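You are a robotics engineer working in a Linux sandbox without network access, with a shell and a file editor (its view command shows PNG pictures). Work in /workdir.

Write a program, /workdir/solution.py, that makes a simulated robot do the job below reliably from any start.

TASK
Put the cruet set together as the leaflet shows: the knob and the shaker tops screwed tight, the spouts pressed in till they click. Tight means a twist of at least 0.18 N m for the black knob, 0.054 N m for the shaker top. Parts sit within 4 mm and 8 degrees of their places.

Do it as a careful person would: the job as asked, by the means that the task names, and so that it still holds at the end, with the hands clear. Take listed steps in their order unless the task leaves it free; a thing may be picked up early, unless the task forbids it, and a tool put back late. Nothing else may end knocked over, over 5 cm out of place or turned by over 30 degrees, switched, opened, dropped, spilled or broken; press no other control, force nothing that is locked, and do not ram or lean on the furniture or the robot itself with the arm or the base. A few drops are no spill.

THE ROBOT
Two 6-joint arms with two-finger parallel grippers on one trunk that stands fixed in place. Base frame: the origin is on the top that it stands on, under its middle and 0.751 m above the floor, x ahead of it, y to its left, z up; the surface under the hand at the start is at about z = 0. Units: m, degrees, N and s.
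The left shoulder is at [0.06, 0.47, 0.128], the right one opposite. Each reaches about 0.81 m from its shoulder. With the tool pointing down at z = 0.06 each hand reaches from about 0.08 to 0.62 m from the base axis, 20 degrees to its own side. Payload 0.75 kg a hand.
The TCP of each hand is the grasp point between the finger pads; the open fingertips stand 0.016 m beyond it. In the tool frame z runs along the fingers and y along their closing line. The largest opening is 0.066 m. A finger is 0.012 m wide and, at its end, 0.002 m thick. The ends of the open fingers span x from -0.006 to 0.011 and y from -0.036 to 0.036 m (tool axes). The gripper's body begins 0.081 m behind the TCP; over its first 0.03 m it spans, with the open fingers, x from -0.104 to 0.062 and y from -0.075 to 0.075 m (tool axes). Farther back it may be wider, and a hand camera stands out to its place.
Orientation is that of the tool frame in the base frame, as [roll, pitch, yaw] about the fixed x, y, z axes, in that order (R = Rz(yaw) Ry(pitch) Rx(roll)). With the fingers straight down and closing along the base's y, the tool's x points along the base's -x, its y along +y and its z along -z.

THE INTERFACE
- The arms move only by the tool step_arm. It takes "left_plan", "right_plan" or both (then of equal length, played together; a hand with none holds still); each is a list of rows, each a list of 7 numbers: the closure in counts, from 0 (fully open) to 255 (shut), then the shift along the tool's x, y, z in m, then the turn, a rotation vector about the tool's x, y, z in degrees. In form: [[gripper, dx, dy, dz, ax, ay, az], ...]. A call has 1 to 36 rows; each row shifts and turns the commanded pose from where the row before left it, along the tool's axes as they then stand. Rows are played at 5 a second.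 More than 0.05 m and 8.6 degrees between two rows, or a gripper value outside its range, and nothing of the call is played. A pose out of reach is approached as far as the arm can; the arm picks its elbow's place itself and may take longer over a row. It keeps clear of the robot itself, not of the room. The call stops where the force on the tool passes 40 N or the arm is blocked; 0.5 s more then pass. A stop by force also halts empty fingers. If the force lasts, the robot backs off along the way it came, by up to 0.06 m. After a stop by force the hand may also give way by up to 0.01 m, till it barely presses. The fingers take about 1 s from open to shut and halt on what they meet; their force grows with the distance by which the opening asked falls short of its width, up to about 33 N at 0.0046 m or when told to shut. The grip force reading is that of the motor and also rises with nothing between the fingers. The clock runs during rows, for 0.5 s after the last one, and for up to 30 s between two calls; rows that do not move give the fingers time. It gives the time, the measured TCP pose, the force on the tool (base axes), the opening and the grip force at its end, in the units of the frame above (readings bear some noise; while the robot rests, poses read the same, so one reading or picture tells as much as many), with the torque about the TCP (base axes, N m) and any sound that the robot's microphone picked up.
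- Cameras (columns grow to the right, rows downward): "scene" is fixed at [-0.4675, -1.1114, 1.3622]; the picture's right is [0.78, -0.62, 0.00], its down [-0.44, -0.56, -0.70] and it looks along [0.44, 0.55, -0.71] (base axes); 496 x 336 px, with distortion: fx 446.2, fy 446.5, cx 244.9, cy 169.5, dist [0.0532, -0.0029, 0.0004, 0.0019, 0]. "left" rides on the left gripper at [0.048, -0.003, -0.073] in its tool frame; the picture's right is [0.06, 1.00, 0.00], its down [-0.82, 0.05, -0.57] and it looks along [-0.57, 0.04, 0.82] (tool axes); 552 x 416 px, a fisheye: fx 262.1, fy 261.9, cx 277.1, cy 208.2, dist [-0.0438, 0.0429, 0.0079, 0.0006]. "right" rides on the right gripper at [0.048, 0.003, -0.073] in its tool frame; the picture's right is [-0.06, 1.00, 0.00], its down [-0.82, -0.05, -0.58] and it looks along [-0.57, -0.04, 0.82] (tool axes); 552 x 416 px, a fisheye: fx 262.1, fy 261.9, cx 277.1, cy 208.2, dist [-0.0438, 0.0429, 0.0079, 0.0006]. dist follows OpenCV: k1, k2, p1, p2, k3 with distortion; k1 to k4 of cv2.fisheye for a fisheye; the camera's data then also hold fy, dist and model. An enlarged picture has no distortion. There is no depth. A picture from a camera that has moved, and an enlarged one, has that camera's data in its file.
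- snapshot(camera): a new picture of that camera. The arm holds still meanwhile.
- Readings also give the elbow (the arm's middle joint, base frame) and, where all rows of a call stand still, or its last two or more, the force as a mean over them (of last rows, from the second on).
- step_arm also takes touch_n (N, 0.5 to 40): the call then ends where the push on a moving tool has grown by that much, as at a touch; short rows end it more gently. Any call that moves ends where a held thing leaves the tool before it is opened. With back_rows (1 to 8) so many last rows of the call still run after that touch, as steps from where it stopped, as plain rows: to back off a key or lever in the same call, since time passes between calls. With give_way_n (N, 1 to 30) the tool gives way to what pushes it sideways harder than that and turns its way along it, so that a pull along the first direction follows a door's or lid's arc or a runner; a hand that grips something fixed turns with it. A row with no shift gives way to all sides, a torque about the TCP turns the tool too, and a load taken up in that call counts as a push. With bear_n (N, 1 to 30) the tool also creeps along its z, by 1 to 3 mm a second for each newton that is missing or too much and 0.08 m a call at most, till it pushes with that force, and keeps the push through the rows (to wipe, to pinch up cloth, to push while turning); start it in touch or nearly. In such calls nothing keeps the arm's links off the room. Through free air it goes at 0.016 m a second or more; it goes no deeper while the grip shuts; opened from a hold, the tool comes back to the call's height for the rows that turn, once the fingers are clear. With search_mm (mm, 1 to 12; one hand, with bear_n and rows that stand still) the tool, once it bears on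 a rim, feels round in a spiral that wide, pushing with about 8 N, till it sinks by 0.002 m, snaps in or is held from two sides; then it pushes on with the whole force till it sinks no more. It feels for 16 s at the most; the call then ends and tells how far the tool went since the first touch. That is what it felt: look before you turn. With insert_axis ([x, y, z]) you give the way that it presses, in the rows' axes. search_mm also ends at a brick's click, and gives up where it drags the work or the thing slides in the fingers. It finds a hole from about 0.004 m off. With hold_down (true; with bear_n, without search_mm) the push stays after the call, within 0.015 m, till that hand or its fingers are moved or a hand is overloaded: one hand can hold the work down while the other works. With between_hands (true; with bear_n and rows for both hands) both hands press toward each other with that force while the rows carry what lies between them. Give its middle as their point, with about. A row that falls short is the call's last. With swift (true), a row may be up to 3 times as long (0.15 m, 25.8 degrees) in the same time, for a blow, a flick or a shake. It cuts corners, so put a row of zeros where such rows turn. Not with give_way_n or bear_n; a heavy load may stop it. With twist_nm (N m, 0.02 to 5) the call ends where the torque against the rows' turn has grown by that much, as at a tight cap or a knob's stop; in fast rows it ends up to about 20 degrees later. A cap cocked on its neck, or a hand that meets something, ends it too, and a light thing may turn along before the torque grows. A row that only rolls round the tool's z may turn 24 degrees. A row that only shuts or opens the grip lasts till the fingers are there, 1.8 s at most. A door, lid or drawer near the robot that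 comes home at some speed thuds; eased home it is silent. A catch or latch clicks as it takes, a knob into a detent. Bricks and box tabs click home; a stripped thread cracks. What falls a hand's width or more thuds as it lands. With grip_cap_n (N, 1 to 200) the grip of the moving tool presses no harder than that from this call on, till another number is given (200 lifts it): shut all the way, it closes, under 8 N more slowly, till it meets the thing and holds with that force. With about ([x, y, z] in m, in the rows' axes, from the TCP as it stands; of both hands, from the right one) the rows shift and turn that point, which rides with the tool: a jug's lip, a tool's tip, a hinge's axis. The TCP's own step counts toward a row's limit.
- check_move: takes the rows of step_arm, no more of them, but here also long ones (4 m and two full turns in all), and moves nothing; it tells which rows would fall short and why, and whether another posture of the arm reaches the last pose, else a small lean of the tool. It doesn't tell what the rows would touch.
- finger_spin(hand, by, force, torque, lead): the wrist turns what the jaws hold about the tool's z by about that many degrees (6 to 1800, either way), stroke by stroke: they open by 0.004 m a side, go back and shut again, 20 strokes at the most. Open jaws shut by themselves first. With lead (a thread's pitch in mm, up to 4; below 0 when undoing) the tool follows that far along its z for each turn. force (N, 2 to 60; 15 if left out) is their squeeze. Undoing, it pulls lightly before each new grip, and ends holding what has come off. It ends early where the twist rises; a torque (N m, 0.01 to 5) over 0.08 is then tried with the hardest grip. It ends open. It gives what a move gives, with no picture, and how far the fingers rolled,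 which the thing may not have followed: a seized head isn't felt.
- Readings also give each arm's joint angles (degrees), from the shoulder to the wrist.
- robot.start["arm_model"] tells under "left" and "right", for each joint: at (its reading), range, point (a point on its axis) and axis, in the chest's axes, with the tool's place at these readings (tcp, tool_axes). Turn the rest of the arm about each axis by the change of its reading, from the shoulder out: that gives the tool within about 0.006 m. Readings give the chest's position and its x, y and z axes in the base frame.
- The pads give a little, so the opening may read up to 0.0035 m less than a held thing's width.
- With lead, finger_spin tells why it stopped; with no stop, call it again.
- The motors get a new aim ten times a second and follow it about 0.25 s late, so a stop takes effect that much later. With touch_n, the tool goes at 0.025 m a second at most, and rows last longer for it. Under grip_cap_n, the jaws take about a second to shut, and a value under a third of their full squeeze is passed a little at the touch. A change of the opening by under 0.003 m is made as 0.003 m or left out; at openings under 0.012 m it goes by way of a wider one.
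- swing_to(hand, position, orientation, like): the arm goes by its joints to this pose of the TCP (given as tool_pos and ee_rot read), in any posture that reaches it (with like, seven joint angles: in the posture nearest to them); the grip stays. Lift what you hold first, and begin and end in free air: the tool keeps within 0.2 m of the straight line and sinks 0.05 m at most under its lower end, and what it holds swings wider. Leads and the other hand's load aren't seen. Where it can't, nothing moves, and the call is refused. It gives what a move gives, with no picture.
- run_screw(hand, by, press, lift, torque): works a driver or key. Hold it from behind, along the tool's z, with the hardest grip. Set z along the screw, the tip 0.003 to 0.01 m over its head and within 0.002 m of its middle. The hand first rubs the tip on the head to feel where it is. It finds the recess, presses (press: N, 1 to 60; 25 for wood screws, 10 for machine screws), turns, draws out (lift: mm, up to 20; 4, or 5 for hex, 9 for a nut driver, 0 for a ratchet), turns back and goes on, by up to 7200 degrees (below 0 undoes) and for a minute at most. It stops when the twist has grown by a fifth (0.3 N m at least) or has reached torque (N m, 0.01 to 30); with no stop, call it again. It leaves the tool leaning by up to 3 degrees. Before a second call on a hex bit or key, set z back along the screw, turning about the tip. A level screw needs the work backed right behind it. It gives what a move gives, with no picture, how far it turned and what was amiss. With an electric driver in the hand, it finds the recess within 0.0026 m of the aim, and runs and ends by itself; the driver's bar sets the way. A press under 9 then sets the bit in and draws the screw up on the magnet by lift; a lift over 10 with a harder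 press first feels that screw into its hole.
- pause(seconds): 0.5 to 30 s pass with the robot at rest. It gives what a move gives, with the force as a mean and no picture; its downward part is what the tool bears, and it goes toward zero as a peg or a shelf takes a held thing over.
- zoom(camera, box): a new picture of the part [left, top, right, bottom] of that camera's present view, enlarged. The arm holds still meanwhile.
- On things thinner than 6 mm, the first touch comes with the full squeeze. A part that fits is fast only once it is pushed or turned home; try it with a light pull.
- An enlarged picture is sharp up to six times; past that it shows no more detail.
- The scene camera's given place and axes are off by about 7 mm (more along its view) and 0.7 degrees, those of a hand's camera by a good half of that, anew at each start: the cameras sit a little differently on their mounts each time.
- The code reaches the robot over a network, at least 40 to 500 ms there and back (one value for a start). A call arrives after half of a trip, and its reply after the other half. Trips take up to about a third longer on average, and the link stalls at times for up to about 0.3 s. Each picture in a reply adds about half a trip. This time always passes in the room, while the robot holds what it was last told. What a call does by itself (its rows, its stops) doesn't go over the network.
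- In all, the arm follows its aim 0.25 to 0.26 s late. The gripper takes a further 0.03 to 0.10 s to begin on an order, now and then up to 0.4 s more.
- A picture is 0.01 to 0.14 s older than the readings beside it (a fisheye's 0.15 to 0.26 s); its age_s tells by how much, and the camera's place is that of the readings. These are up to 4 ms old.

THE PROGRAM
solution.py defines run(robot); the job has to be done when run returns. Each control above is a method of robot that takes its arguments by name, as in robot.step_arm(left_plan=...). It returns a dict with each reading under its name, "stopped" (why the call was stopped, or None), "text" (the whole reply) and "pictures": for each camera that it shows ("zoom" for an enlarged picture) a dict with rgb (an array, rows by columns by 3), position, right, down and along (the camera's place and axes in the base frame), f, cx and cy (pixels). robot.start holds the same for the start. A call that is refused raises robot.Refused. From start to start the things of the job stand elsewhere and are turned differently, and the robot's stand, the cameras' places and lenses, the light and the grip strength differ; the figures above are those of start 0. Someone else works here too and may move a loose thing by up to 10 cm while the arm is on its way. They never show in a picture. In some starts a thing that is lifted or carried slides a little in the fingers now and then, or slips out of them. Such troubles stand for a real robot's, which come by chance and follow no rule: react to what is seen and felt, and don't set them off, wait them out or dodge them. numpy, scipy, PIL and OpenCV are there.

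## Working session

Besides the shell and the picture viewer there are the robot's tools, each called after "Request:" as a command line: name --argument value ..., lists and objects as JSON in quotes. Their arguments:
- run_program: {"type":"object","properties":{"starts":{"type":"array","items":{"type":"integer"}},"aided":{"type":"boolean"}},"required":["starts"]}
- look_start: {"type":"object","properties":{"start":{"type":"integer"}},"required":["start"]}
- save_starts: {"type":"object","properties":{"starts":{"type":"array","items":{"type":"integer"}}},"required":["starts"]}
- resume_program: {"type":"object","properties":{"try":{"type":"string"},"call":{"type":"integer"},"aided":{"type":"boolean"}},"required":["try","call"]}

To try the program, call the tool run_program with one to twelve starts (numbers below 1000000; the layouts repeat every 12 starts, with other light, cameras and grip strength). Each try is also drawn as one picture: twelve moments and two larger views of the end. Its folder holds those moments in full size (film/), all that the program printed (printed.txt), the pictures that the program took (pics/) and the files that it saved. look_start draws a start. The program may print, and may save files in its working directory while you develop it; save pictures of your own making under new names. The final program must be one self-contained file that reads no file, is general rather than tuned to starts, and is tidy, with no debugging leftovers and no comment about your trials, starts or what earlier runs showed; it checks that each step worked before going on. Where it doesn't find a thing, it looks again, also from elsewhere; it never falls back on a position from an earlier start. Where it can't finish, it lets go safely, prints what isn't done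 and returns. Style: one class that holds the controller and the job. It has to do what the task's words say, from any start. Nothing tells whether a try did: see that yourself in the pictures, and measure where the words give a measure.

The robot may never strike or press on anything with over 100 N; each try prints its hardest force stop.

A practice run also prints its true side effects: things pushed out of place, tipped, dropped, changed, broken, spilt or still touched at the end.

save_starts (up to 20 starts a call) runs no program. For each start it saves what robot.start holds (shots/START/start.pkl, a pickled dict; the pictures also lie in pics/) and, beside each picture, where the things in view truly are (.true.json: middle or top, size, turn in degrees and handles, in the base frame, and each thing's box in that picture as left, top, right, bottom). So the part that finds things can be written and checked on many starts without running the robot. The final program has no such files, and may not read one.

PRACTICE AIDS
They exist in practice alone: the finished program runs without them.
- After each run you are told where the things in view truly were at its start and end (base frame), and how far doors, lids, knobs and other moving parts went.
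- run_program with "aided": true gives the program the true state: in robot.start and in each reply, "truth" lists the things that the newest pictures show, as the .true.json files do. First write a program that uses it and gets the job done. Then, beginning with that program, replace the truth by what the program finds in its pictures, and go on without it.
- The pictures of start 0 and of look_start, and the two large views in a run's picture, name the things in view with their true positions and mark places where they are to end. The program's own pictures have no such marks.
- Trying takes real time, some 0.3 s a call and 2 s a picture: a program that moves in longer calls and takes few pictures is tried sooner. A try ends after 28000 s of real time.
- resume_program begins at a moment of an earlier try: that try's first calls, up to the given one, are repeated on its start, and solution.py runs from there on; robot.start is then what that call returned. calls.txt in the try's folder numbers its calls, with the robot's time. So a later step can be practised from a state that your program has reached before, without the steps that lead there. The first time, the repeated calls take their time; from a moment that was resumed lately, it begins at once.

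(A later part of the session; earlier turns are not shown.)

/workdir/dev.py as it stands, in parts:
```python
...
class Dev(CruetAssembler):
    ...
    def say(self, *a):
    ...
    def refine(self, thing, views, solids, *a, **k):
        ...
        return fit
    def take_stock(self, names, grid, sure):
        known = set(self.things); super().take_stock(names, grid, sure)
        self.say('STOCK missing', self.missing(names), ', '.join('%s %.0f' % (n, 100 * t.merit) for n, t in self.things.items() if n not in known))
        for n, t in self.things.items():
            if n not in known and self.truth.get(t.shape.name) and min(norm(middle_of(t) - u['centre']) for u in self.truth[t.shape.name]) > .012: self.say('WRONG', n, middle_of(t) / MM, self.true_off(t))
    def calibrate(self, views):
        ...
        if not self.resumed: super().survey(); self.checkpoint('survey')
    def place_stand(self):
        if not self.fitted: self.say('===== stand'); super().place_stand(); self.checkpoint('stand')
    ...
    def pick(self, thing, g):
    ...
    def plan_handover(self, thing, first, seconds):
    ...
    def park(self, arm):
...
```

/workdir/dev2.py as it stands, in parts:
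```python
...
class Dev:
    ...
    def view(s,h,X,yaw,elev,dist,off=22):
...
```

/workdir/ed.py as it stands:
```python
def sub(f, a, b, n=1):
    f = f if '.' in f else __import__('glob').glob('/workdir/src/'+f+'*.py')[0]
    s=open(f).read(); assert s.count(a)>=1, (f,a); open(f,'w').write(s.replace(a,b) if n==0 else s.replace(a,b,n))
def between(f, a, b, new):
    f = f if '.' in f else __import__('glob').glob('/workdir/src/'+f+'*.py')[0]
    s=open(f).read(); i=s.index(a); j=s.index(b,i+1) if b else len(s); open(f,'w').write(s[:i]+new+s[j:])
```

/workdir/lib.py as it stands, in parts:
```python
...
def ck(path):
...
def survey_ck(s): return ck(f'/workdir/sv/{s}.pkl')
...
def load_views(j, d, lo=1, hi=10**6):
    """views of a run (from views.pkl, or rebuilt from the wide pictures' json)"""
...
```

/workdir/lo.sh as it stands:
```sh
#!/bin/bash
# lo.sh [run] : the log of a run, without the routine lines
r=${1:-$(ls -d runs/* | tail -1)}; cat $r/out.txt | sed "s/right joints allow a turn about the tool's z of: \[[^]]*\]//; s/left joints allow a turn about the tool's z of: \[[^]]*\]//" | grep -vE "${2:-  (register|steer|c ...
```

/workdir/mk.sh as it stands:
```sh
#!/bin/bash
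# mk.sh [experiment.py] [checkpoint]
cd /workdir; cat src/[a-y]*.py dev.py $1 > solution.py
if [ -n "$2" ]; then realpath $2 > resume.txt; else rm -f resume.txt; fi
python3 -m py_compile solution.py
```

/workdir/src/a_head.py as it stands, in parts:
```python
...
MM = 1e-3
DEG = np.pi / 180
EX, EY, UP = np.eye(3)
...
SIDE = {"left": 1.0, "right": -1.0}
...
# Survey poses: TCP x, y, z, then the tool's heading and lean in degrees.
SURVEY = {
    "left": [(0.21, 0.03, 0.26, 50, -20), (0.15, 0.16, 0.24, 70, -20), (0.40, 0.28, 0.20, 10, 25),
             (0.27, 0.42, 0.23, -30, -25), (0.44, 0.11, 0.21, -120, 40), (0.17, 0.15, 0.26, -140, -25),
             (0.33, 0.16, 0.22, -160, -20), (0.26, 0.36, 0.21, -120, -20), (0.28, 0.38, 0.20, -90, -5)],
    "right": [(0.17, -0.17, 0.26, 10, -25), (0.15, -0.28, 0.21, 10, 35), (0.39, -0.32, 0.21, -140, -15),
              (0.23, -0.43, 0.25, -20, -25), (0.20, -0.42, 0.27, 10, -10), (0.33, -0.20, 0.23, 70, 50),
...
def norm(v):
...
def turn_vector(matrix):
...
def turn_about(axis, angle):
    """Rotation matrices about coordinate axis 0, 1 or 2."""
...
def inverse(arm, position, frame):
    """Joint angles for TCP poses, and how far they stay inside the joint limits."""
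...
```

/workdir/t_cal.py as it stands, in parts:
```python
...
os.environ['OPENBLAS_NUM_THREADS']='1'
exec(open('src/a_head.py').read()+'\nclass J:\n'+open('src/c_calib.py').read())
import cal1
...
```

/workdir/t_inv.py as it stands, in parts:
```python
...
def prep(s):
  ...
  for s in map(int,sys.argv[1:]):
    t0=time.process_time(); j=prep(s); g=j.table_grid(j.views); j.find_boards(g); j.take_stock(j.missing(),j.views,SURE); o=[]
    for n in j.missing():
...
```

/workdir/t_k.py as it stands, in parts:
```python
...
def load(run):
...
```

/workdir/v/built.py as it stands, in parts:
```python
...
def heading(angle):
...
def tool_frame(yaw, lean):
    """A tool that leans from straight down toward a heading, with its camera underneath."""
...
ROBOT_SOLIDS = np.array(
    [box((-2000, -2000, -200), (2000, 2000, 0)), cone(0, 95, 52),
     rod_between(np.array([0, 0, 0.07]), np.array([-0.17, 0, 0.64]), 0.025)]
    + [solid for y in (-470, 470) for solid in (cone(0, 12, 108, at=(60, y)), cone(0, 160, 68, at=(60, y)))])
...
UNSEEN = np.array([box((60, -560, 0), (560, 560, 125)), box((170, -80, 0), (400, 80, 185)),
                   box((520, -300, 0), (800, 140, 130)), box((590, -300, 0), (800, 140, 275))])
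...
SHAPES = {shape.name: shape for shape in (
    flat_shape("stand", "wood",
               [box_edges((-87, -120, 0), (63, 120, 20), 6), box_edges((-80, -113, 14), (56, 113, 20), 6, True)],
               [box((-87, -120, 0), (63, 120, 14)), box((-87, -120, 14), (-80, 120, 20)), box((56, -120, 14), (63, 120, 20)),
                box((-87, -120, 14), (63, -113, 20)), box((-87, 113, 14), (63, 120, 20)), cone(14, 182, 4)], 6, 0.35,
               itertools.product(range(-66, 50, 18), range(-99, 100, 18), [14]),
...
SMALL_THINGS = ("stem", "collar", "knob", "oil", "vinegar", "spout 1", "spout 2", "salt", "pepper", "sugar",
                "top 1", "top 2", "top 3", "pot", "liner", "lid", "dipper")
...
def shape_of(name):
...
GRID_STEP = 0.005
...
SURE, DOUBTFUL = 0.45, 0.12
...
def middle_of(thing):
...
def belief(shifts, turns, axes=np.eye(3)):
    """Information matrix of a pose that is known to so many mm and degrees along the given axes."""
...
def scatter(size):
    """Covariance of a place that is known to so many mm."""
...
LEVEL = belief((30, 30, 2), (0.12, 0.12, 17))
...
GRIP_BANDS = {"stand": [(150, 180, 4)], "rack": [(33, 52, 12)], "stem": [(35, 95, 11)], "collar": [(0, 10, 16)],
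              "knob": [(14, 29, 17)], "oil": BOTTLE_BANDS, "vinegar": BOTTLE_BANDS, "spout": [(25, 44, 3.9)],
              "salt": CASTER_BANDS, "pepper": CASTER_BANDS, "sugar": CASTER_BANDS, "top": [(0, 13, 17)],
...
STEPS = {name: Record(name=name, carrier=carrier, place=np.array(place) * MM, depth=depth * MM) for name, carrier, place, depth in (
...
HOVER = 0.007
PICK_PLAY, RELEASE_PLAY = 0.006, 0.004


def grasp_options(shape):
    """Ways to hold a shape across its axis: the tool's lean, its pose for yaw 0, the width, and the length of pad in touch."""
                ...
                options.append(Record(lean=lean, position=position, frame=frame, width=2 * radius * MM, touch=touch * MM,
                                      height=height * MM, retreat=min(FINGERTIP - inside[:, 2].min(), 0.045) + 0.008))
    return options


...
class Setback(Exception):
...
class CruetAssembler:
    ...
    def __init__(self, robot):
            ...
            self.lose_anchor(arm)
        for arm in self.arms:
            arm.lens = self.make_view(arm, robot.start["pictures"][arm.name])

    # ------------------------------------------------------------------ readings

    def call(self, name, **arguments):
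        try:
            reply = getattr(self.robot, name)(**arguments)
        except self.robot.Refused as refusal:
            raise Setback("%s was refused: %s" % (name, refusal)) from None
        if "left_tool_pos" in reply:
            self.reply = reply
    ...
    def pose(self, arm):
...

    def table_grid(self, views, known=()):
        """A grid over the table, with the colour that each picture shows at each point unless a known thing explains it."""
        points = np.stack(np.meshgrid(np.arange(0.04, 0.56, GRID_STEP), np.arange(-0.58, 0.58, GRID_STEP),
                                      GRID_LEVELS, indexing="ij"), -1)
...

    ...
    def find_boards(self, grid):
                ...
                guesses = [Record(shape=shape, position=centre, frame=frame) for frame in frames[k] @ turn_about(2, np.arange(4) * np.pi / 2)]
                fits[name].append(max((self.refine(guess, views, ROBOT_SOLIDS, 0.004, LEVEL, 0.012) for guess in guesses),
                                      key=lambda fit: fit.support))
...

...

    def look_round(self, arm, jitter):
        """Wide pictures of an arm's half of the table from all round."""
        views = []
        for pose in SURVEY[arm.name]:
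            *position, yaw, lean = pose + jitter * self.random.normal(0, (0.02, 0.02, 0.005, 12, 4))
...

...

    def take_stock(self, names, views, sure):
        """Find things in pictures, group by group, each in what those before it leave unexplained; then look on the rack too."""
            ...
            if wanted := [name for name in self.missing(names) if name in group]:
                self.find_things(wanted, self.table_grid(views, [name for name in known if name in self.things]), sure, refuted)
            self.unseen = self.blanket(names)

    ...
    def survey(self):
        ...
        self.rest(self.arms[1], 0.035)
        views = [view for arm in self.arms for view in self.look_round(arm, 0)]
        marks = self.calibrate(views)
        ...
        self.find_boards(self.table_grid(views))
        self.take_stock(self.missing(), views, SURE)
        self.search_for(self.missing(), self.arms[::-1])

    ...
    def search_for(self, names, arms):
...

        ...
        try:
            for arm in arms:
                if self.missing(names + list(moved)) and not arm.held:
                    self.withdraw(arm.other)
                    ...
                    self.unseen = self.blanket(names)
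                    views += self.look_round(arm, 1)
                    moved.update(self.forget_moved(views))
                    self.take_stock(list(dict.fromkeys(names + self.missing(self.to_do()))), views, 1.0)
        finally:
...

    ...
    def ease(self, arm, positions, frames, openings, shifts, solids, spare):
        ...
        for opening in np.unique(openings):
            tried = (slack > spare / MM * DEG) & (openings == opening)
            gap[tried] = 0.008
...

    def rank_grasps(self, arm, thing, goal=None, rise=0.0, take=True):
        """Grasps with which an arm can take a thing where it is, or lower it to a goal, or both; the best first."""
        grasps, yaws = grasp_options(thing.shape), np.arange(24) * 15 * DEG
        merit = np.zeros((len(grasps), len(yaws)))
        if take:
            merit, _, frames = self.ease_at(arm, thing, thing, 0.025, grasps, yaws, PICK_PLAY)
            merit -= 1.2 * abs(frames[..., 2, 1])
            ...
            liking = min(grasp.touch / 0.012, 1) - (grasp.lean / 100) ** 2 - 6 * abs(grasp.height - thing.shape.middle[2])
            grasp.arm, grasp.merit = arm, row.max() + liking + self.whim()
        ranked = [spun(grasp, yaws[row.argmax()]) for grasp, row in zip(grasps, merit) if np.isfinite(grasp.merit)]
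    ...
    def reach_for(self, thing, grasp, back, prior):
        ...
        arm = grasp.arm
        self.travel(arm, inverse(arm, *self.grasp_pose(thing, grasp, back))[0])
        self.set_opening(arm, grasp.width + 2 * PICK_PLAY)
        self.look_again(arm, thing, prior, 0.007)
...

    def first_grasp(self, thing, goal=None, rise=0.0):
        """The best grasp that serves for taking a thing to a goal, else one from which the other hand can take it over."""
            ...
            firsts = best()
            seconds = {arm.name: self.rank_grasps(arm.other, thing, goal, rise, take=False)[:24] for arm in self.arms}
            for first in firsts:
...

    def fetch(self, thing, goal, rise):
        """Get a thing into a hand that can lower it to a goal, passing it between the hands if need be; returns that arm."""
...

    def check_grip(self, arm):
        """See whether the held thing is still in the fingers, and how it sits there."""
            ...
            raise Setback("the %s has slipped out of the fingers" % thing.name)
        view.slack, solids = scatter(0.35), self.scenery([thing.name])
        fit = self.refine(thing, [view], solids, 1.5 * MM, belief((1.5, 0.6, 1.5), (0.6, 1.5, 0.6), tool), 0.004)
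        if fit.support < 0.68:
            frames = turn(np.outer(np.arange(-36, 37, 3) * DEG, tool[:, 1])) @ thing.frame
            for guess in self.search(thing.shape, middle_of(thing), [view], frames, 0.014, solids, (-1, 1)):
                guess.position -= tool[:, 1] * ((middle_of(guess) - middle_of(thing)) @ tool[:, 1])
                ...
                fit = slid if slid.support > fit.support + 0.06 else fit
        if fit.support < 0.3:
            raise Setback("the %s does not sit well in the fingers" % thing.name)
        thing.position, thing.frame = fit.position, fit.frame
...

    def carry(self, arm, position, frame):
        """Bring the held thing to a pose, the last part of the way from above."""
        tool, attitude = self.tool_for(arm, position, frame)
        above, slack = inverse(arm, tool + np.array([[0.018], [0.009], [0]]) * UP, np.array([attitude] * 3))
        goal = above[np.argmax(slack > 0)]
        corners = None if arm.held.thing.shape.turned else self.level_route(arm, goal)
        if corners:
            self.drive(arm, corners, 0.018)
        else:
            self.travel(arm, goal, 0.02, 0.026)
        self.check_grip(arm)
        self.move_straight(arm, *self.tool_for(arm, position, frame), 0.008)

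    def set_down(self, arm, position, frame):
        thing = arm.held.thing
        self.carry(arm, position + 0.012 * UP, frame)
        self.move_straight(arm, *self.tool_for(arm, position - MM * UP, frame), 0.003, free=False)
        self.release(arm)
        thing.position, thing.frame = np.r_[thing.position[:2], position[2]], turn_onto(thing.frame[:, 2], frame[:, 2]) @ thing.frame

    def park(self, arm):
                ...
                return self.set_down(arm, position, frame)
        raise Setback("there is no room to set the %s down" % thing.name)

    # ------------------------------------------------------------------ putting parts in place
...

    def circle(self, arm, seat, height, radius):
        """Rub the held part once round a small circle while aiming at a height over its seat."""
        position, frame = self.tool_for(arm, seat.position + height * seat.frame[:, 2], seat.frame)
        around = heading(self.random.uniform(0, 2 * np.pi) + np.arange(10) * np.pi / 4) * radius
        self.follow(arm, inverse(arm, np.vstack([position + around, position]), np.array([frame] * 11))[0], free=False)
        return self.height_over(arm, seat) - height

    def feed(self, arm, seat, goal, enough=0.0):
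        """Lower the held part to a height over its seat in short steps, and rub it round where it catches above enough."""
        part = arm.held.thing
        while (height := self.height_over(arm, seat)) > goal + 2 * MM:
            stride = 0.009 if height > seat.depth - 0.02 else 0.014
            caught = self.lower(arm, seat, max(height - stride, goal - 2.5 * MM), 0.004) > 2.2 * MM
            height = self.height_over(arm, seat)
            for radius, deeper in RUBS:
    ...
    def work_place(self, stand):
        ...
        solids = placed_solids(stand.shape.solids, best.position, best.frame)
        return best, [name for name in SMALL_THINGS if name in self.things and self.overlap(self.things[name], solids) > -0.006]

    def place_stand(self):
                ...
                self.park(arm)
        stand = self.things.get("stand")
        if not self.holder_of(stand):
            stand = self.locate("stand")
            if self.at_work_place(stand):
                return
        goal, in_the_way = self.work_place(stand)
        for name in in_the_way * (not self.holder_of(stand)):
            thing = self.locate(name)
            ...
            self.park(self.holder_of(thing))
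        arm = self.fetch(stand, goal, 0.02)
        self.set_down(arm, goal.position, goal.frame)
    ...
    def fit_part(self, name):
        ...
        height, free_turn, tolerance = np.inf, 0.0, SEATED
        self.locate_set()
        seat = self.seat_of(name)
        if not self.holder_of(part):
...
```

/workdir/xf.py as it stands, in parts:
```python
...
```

```bash
cd /workdir; python3 - <<'E'
from ed import *
sub('c_where','0.004, LEVEL, 0.012)','0.004, LEVEL, 0.025)')
# wider search
s=open('src/a_head.py').read(); i=s.index('SURVEY = {'); k=s.index('\n\n',i)
s=s[:k]+'''
# Poses that show the table beside the robot and beyond the boards, where a thing may have rolled to.
OUTSKIRTS = {hand: [(x, y * side, z, heading * side, lean) for x, y, z, heading, lean in (
    (0.14, 0.22, 0.22, 175, -5), (0.12, 0.17, 0.24, 140, 0), (0.04, 0.25, 0.24, -150, -10), (-0.06, 0.25, 0.24, -90, -25),
    (-0.08, 0.27, 0.24, -20, -25), (0.44, 0.46, 0.21, 20, -5), (0.3, 0.45, 0.22, 80, -15), (0.5, 0.45, 0.21, -60, -15))]
    for hand, side in SIDE.items()}
# The parts of the table that are searched: lowest and highest x, and the greatest y to either side.
WORK_AREA, WHOLE_TABLE = (0.04, 0.56, 0.58), (-0.25, 0.68, 0.62)'''+s[k:]
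s=s.replace('[(x, y * side, z, heading * side, lean) for x, y, z, heading, lean in','[(x, y * side, z, yaw * side, lean) for x, y, z, yaw, lean in')
open('src/a_head.py','w').write(s)
sub('c_where','def table_grid(self, views, known=()):','def table_grid(self, views, area=WORK_AREA, known=()):')
sub('c_where','np.arange(0.04, 0.56, GRID_STEP), np.arange(-0.58, 0.58, GRID_STEP)','np.arange(area[0], area[1], GRID_STEP), np.arange(-area[2], area[2], GRID_STEP)')
sub('d_s','def look_round(self, arm, jitter):','def look_round(self, arm, poses, jitter):')
sub('d_s','for pose in SURVEY[arm.name]:','for pose in poses[arm.name]:')
sub('d_s','self.look_round(arm, 0)','self.look_round(arm, SURVEY, 0)')
sub('d_s','def take_stock(self, names, views, sure):','def take_stock(self, names, views, area, sure):')
sub('d_s','self.table_grid(views, [name for','self.table_grid(views, area, [name for')
sub('d_s','self.take_stock(self.missing(), views, SURE)','self.take_stock(self.missing(), views, WORK_AREA, SURE)')
sub('d_s','''            for arm in arms:
                if self.missing(names +''','''            for (poses, area), arm in itertools.product(((SURVEY, WORK_AREA), (OUTSKIRTS, WHOLE_TABLE)), arms):
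                if self.missing(names +''')
sub('d_s','self.look_round(arm, 1)','self.look_round(arm, poses, 1)')
sub('d_s','views, 1.0)','views, area, 1.0)')
sub('t_inv.py','j.views,SURE)','j.views,WORK_AREA,SURE)')
sub('dev.py','def take_stock(self, names, grid, sure):','def take_stock(self, names, *a):')
sub('dev.py','super().take_stock(names, grid, sure)','super().take_stock(names, *a)')
sub('dev.py',"> .012: self.say('WRONG'","> .02 and t.shape.name != 'top': self.say('WRONG'")
# grasps
sub('a_x_','"spout": [(25, 44, 3.9)],','"spout": [(25, 44, 3.9), (12, 23, 12.5), (2, 12, 8.1)],')
sub('a_x_','PICK_PLAY, RELEASE_PLAY = 0.006, 0.004\n','''PICK_PLAY, RELEASE_PLAY = 0.006, 0.004
# Room for taking a thing, from ample to tight: the fingers' play round it, and what they keep from other things.
AMPLE, NARROW, TIGHT = (PICK_PLAY, 1.5 * MM), (0.004, 0.3 * MM), (0.0025, -MM)
''')
sub('a_x_','height=height * MM, retreat','play=PICK_PLAY, height=height * MM, retreat')
sub('e_g','tried = (slack > spare / MM * DEG)','tried = (slack > max(spare, 0) / MM * DEG)')
sub('e_g','def rank_grasps(self, arm, thing, goal=None, rise=0.0, take=True):','def rank_grasps(self, arm, thing, goal=None, rise=0.0, room=AMPLE):')
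sub('e_g','"""Grasps with which an arm can take a thing where it is, or lower it to a goal, or both; the best first."""','"""Grasps with which an arm can lower a thing to a goal and, given the room, take it where it is; the best first."""')
sub('e_g','        if take:\n','        if room:\n')
sub('e_g','0.025, grasps, yaws, PICK_PLAY)','0.025, grasps, yaws, *room)')
sub('e_g','            grasp.arm, grasp.merit = arm, row.max() + liking + self.whim()','            grasp.arm, grasp.play, grasp.merit = arm, (room or AMPLE)[0], row.max() + liking + self.whim()')
sub('f_h','take=False','room=None',0)
sub('f_h','grasp.width + 2 * PICK_PLAY)','grasp.width + 2 * grasp.play)')
between('f_h','    def first_grasp(','    def fetch','''    def room_round(self, thing, rooms=(AMPLE, NARROW, TIGHT)):
        """The first of the rooms with which a thing can be gripped, or None."""
        return next((room for room in rooms if any(self.rank_grasps(arm, thing, room=room) for arm in self.arms)), None)

    def first_grasp(self, thing, goal=None, rise=0.0):
        """The best grasp that serves for taking a thing to a goal, else one from which the other hand can take it over."""
        def best(*purpose):
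            grasps = [grasp for arm in self.arms for grasp in self.rank_grasps(arm, thing, *purpose, room=room)[:8]]
            return sorted(grasps, key=lambda grasp: -grasp.merit)

        room = self.room_round(thing)
        if not room:
            raise Setback("there is no way to grip the %s" % thing.name)
        choices = best(goal, rise)[:1]
        if goal and thing.shape.turned and not (choices and choices[0].merit > 0.6):
            firsts = best()
            seconds = {arm.name: self.rank_grasps(arm.other, thing, goal, rise, room=None)[:24] for arm in self.arms}
            for first in firsts:
                if self.plan_handover(thing, first, seconds[first.arm.name]):
                    return first
        return (choices or best())[0]

    def loose_things(self, apart_from):
        return [self.things[name] for name in self.to_do() if name in self.things and self.things[name] is not apart_from]

    def in_the_way(self, thing):
        """The loose things that lean on a large one, or the fewest neighbours without which a thing could be gripped."""
        others = sorted(self.loose_things(thing), key=lambda other: -self.overlap(other, self.solids_of(thing)) + 0.1 * norm(
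            middle_of(other) - middle_of(thing)))
        if not thing.shape.turned and (leaning := [other for other in others if self.overlap(other, self.solids_of(thing)) > -0.002]):
            return leaning
        for group in [()] + [(other,) for other in others[:4]] + list(itertools.combinations(others[:3], 2)):
            for other in group:
                del self.things[other.name]
            room = self.room_round(thing, (NARROW,))
            self.things.update({other.name: other for other in group})
            if room:
                return group
        return ()

    def set_aside(self, things):
        """Move those of the things that can be gripped to free places; tells whether there were any."""
        things = [thing for thing in things if thing.shape.turned and self.room_round(thing)]
        for thing in things:
            thing = self.locate(thing.name)
            self.pick(thing, self.first_grasp(thing))
            self.park(self.holder_of(thing))
        return bool(things)

''')
between('h_j','        for name in in_the_way *','        arm = self.fetch(stand','''        if not self.holder_of(stand):
            self.set_aside(in_the_way)
            self.set_aside(self.in_the_way(stand))
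''')
sub('h_j','''        return best, [name for name in SMALL_THINGS if name in self.things and self.overlap(self.things[name], solids) > -0.006]''','''        return best, [thing for thing in self.loose_things(stand) if self.overlap(thing, solids) > -0.006]''')
between('h_j','        self.locate_set()\n        seat','        askew =','''        for arm in self.arms:
            if arm.held and arm.held.thing is not part:
                self.park(arm)
        self.locate_set()
        seat = self.seat_of(name)
        if not self.holder_of(part):
            part = self.locate(name)
            height = self.misfit(name, part)
            if height == np.inf and self.set_aside(self.in_the_way(part)):
                part = self.locate(name)
''')
# grip check and carrying
between('f_h','        view.slack, solids = scatter(0.35), self.scenery([thing.name])\n        fit = self.refine(thing, [view], solids, 1.5','        if fit.support < 0.68','''        view.slack, solids = scatter(0.35), self.scenery([thing.name])
        if not thing.shape.turned:
            thing.frame = self.spin_seen(thing, view, solids)
        fit = self.refine(thing, [view], solids, 1.5 * MM, belief((1.5, 0.6, 1.5), (0.6, 1.5, 1.5), tool), 0.004)
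''')
sub('f_h','''    def check_grip(self''','''    def spin_seen(self, thing, view, solids):
        """The attitude of a thing that may have turned about its own axis between the fingers."""
        angles = np.arange(-100, 101, 2) * DEG
        frames = thing.frame @ turn_about(2, angles)
        votes = [self.edge_votes(Record(shape=thing.shape, position=thing.position, frame=frame), view, solids, 0.004)[0].max()
                 for frame in frames]
        return frames[np.argmax((np.array(votes) + 1) * (1 + 0.2 * np.exp(-abs(angles) / (15 * DEG))))]

    def check_grip(self''')
between('f_h','    def carry(','    def set_down','''    def carry(self, arm, position, frame):
        """Bring the held thing to a pose, the last part of the way from above; it may shift in the fingers meanwhile."""
        for _ in range(3):
            tool, attitude = self.tool_for(arm, position, frame)
            above, slack = inverse(arm, tool + np.array([[0.018], [0.009], [0]]) * UP, np.array([attitude] * 3))
            if slack.max() < -3 * DEG:
                raise Setback("the %s is out of reach of its place as it is held" % arm.held.thing.name)
            goal = above[np.argmax(slack > min(0, slack.max() - DEG))]
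            corners = None if arm.held.thing.shape.turned else self.level_route(arm, goal)
            if corners:
                self.drive(arm, corners, 0.018)
            else:
                self.travel(arm, goal, 0.02, 0.026)
            self.check_grip(arm)
            if norm(turn_vector(self.tool_for(arm, position, frame)[1] @ attitude.T)) < 6 * DEG:
                break
        self.move_straight(arm, *self.tool_for(arm, position, frame), 0.008)

''')
sub('f_h','''        raise Setback("there is no room to set the %s down" % thing.name)
''','''        self.put_down_here(arm)

    def put_down_here(self, arm):
        """Lower the held thing straight down until it or the hand is about to touch, and let go."""
        position, frame = self.pose(arm)
        path, slack = inverse(arm, position - np.arange(0, position[2], 0.003)[:, None] * UP, frame)
        clear = (self.clearance(arm, path, self.moving_balls(arm), self.obstacles(arm)) > 0) & (slack > -3 * DEG)
        self.follow(arm, path[:np.argmin(np.r_[clear, False]) + 1], free=False)
        self.release(arm)
''')
sub('f_h','self.travel(arm, inverse(arm, *self.grasp_pose(thing, grasp, back))[0])','self.travel(arm, inverse(arm, *self.grasp_pose(thing, grasp, back))[0])')
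sub('h_j','''        for arm in self.arms:
            if arm.held and arm.held.thing.name != "stand":
                self.park(arm)
        stand = self.things.get("stand")
''','''        stand = self.things.get("stand")
        self.empty_hands(stand)
''')
sub('h_j','''        for arm in self.arms:
            if arm.held and arm.held.thing is not part:
                self.park(arm)
''','''        self.empty_hands(part)
''')
sub('h_j','''        for arm in self.arms:
            if arm.held:
                self.park(arm)
                self.withdraw(arm)
''','''        self.empty_hands()
''')
sub('h_j','''    def place_stand(self):''','''    def empty_hands(self, apart_from=None):
        for arm in self.arms:
            if arm.held and arm.held.thing is not apart_from:
                self.park(arm)
                self.withdraw(arm)

    def place_stand(self):''')
E
sed -n '/^def inverse/,/^$/p' src/a_head.py | head -8
cat > t_g.py <<'E'
from t_inv import *
# grasp feasibility over the inventory of each start, in the order of the job
for s in sys.argv[1:]:
    j=prep(int(s)); j.things=pickle.load(open(f'sv/{s}_inv.pkl','rb'))['things']; o=[]; t0=time.process_time()
    for t in j.things.values(): t.shape=SHAPES[t.shape.name]; j.set_on_ground(t) if t.shape.turned else 0
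    st=j.things['stand']; g,w=j.work_place(st); o+=['stand:%s/%s'%([t.name for t in w],[t.name for t in j.in_the_way(st)])]; st.position,st.frame=g.position,g.frame
    for n in STEPS:
        if n not in j.things: o.append('MISSING '+n); j.things[n]=Record(name=n,shape=shape_of(n),position=np.zeros(3),frame=np.eye(3))
        else:
            t=j.things[n]; r=j.room_round(t); w=j.in_the_way(t)
            if r!=AMPLE or w: o.append('%s:%s%s'%(n,r and r[0]/MM,[u.name for u in w]))
        se=j.seat_of(n); j.things[n].position,j.things[n].frame=se.position,se.frame; j.fitted.append(n)
    print(s,*o,'cpu %.0f'%(time.process_time()-t0),flush=True)
E
(python3 t_inv.py 19 20 21 > v/i1.txt 2>&1 &  python3 t_inv.py 22 23 24 > v/i2.txt 2>&1; wait); cat v/i1.txt v/i2.txt
(python3 t_g.py 0 1 2 3 4 5 6 7 8 9 10 11 > v/i1.txt 2>&1 &  python3 t_g.py 13 14 15 16 17 18 19 20 21 22 23 24 > v/i2.txt 2>&1; wait); cat v/i1.txt v/i2.txt
```

```text
def inverse(arm, position, frame):
    """Joint angles for TCP poses, and how far they stay inside the joint limits."""
    wrist = (position - HAND_LENGTH * frame[..., 2] - arm.shoulder) @ arm.tilt
    upper, bend = norm(UPPER_ARM), np.arctan2(UPPER_ARM[0], UPPER_ARM[2])
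    cos = np.clip((dot(wrist, wrist) - upper ** 2 - FOREARM ** 2) / (2 * upper * FOREARM), -1, 1)
    elbow = np.arccos(cos)
    waist = np.arctan2(wrist[..., 1], wrist[..., 0])
    shoulder = (np.arctan2(norm(wrist[..., :2]), wrist[..., 2]) - bend
19 cpu 56 fits 95 looks 9 false 0
20 cpu 41 fits 65 looks 4 false 0
21 cpu 57 fits 111 looks 12 false 0
22 cpu 62 fits 101 looks 10 false 0
23 cpu 72 fits 132 looks 22 false 5
24 cpu 41 fits 70 looks 5 false 0
0 stand:[]/[] spout 1:4.0[] cpu 6
1 stand:[]/[] cpu 6
2 stand:[]/[] cpu 6
3 stand:[]/[] spout 1:4.0[] cpu 8
4 stand:[]/[] cpu 5
5 stand:['liner']/[] liner:None[] cpu 7
6 stand:['knob']/[] cpu 6
7 stand:[]/[] cpu 5
8 stand:[]/['salt'] cpu 7
9 stand:[]/[] cpu 8
10 stand:[]/[] cpu 7
11 stand:[]/[] cpu 6
13 stand:[]/[] cpu 6
14 stand:[]/[] cpu 7
15 stand:[]/[] rack:6.0['top 3'] spout 1:4.0[] cpu 7
16 stand:[]/[] cpu 6
17 stand:['liner']/[] liner:None[] cpu 6
18 stand:['knob']/[] cpu 6
19 stand:[]/[] cpu 6
20 stand:[]/['salt'] cpu 6
21 stand:[]/[] cpu 7
22 stand:[]/[] cpu 6
23 stand:[]/[] cpu 6
24 stand:[]/[] spout 1:4.0[] cpu 6
```

```bash
cd /workdir; python3 - <<'E'
from lib import *
j=survey_ck(0); a=j.arms[0]; p,f=j.pose(a); print(inverse(a,p-np.arange(3)[:,None]*.01*UP,f)[0].shape)
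for a in j.arms:
    print([ (round(inverse(a,np.array(P[:3]),tool_frame(P[3]*DEG,P[4]*DEG))[1]/DEG), round(1000*j.clearance(a,inverse(a,np.array(P[:3]),tool_frame(P[3]*DEG,P[4]*DEG))[0],j.moving_balls(a),np.vstack([ROBOT_SOLIDS,j.fixtures,UNSEEN[:1]])))) for P in OUTSKIRTS[a.name]])
# the stand's grip check on the pictures of run 043
for s in (20,21,22,23):
    d=f'runs/043_start{s}'; j=ck(sorted(glob.glob(d+'/ck_*setback*'))[0]); v=load_views(j,d,j.ncall,j.ncall)[-1]; t=j.things['stand']; v.slack=scatter(.35); so=j.scenery(['stand'])
    F=j.spin_seen(t,v,so); print(s,turn_vector(F@t.frame.T)/DEG,end=' '); t.frame=F; a=j.holder_of(t)
    f=j.refine(t,[v],so,1.5*MM,belief((1.5,.6,1.5),(.6,1.5,1.5),j.pose(a)[1]),.004); print(f.support,np.arctan2(f.frame[1,0],f.frame[0,0])/DEG-90,v.truth['stand'][0]['yaw'])
E
./lo.sh runs/043_start19 'zzz' | sed -n '/===== rack 0/,/===== rack 1/p' | grep -v check_grip | cut -c1-130 | tail -22;  ./lo.sh runs/043_start19 'zzz' | sed -n '/===== rack 1/,/DONE/p' | grep -v check_grip | cut -c1-130 | head -12
```

```text
(3, 6)
[(34, 30), (25, 30), (22, 30), (9, 30), (29, 30), (27, 30), (29, 30), (17, 30)]
[(34, 30), (25, 30), (21, 30), (9, 30), (29, 30), (27, 30), (29, 30), (16, 30)]
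20 [ 0.16  0.26 76.  ] 0.31567602891741775 -14.443751859291694 -16.0
21 [ -0.04  -0.09 -12.  ] 0.2869323877489238 -101.66275281049414 -105.0
22 [ -0.12  -0.25 -18.  ] 0.5538932848858744 -108.84921745221843 -109.0
23 [ 0.08 -0.08 16.  ] 0.597709748156311 -74.99484604815628 -75.0
[135 310s c96]   lower to 116.1 short 4.8 off [-0.  -0.8] F [-1.4, 8.0, 8.7]
[136 313s c96]   circle 1.0 at 116.4 short 4.6 off [ 0.2 -0.5] F [3.1, -3.8, -0.1]
[137 316s c96]   circle 1.6 at 116.4 short 0.3 off [-0.1 -0.3] F [-2.1, 1.1, -2.4]
[138 317s c96]   lower to 102.8 short -0.0 off [ 0.5 -0.4] F [0.9, 0.2, -1.7]
[139 319s c96]   lower to 88.7 short 0.1 off [ 0.1 -0.1] F [-0.6, -0.2, -0.7]
[140 320s c96]   lower to 74.8 short 0.5 off [-0.5 -0.4] F [-0.5, -0.3, -1.9]
[141 322s c96]   lower to 61.3 short 0.2 off [ 0.2 -0.7] F [0.4, 0.7, -0.4]
[142 324s c96]   lower to 47.6 short 0.5 off [ 0.2 -0.8] F [0.1, 2.2, 0.5]
[143 325s c96]   lower to 34.0 short -0.3 off [-0.8  0.1] F [0.1, 0.8, -1.9]
[144 327s c96]   lower to 19.8 short 0.2 off [-0.4 -0.5] F [0.1, -0.8, -0.7]
[145 328s c96]   lower to 5.9 short 1.4 off [-0.4 -1. ] F [1.6, 0.9, 3.4]
[146 330s c96]   lower to -2.5 short 9.2 off [-0.6 -1.1] F [-2.7, 9.2, 15.1]
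[147 333s c96]   circle 1.0 at 2.2 short 4.5 off [ 0.1 -0.7] F [-5.0, 7.6, 4.1]
[148 336s c96]   circle 1.6 at 2.2 short 4.3 off [ 0.1 -0.8] F [-3.7, 5.2, 3.4]
[149 339s c96]   circle 2.2 at 2.2 short 4.4 off [ 0.2 -0.3] F [1.0, -1.9, 0.0]
[150 342s c96]   circle 2.8 at 2.2 short 4.5 off [ 0.9 -1.5] F [2.2, -3.4, -0.4]
[151 345s c96]   circle 3.4 at 1.2 short 5.4 off [ 0.9 -1.4] F [-0.9, 3.2, 2.4]
[152 348s c96]   circle 1.8 at -1.3 short 7.9 off [ 1.  -1.5] F [-3.9, 6.4, 7.6]
[153 351s c96]   circle 4.0 at 1.2 short 5.2 off [ 1.6 -2.2] F [2.5, -2.8, -0.1]
[154 354s c96]   circle 2.6 at -1.3 short 7.7 off [ 1.2 -2.7] F [-2.6, 4.6, 5.2]
[154 354s c96] SETBACK the rack does not go into its place @ fit_part>feed
[156 360s c96] ===== rack 1
[156 360s c96] ===== rack 1
[160 370s c98]    inspect set merit 0.21 lead 0.00 sup 0.62 d [ 3.4 -7.4  3.2] tilt 0 
[166 381s c99]    register stand sup 0.60 n 34 d [-0.  0. -0.] rot [-0. -0.  0.] sh [3.8] sd [0. 0. 0.]
[166 381s c99]    sight_in rack sup 0.62 n 457 d [ 1.3 -3.1 -1.2] rot [-0.  -0.8  2.1] sh [0.9 0.9] sd [1.4 0.8 0.4]
[169 389s c100]    register stand sup 0.63 n 12 d [ 0.  0. -0.] rot [-0.  0.  0.] sh [1.] sd [0. 0. 0.]
[169 389s c100]    sight_in rack sup 0.57 n 1128 d [ 0.4 -3.7 -0.9] rot [ 0.2 -0.7  1.8] sh [1.9 0.2 2.4 2.5] sd [0.2 0.3 0.3]
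[170 391s c100]   steer 1 [-0.4  0.1  0.1]
[171 393s c100]   lower to 135.0 short -0.3 off [0.6 0.4] F [0.3, -1.0, -0.3]
[172 394s c100]   lower to 125.7 short -0.6 off [1.  0.1] F [-0.4, 0.5, -1.0]
[173 396s c100]   lower to 116.2 short 2.6 off [ 0.5 -0.3] F [0.5, -0.5, 1.9]
[174 399s c100]   circle 1.0 at 114.3 short -1.5 off [-0. -0.] F [3.2, -5.3, -3.5]
[175 400s c100]   lower to 98.8 short -0.3 off [-0.6 -0. ] F [-0.8, -0.1, -1.6]
```

```bash
cd /workdir; python3 - <<'E'
from ed import *
between('f_h','    def circle(','    def feed','''    def circle(self, arm, seat, height, radius):
        """Rub the held part once round a small circle while aiming at a height over its seat.

        Low down, where its legs may stand on the tray's rim, the rack is turned to and fro instead.
        """
        position, frame = self.tool_for(arm, seat.position + height * seat.frame[:, 2], seat.frame)
        around = np.vstack([heading(self.random.uniform(0, 2 * np.pi) + np.arange(10) * np.pi / 4), np.zeros(3)]) * radius
        wobble = arm.held.thing.name == "rack" and height < 0.012
        spins = turn_about(2, around[:, 0] / MM * 2 * DEG * wobble)
        positions = seat.position + spins @ (position - seat.position) + around * (0.2 if wobble else 1)
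        self.follow(arm, inverse(arm, positions, spins @ frame)[0], free=False)
        return self.height_over(arm, seat) - height

''')
sub('f_h','        if fit.support < 0.68:','        if fit.support < 0.68 and thing.name != "stand":')
sub('f_h','''        if fit.support < 0.3:
            raise Setback("the %s does not sit well''','''        if fit.support < 0.3 and thing.shape.turned:
            raise Setback("the %s does not sit well''')
E
./mk.sh xf.py
```

```text
(no output)
```

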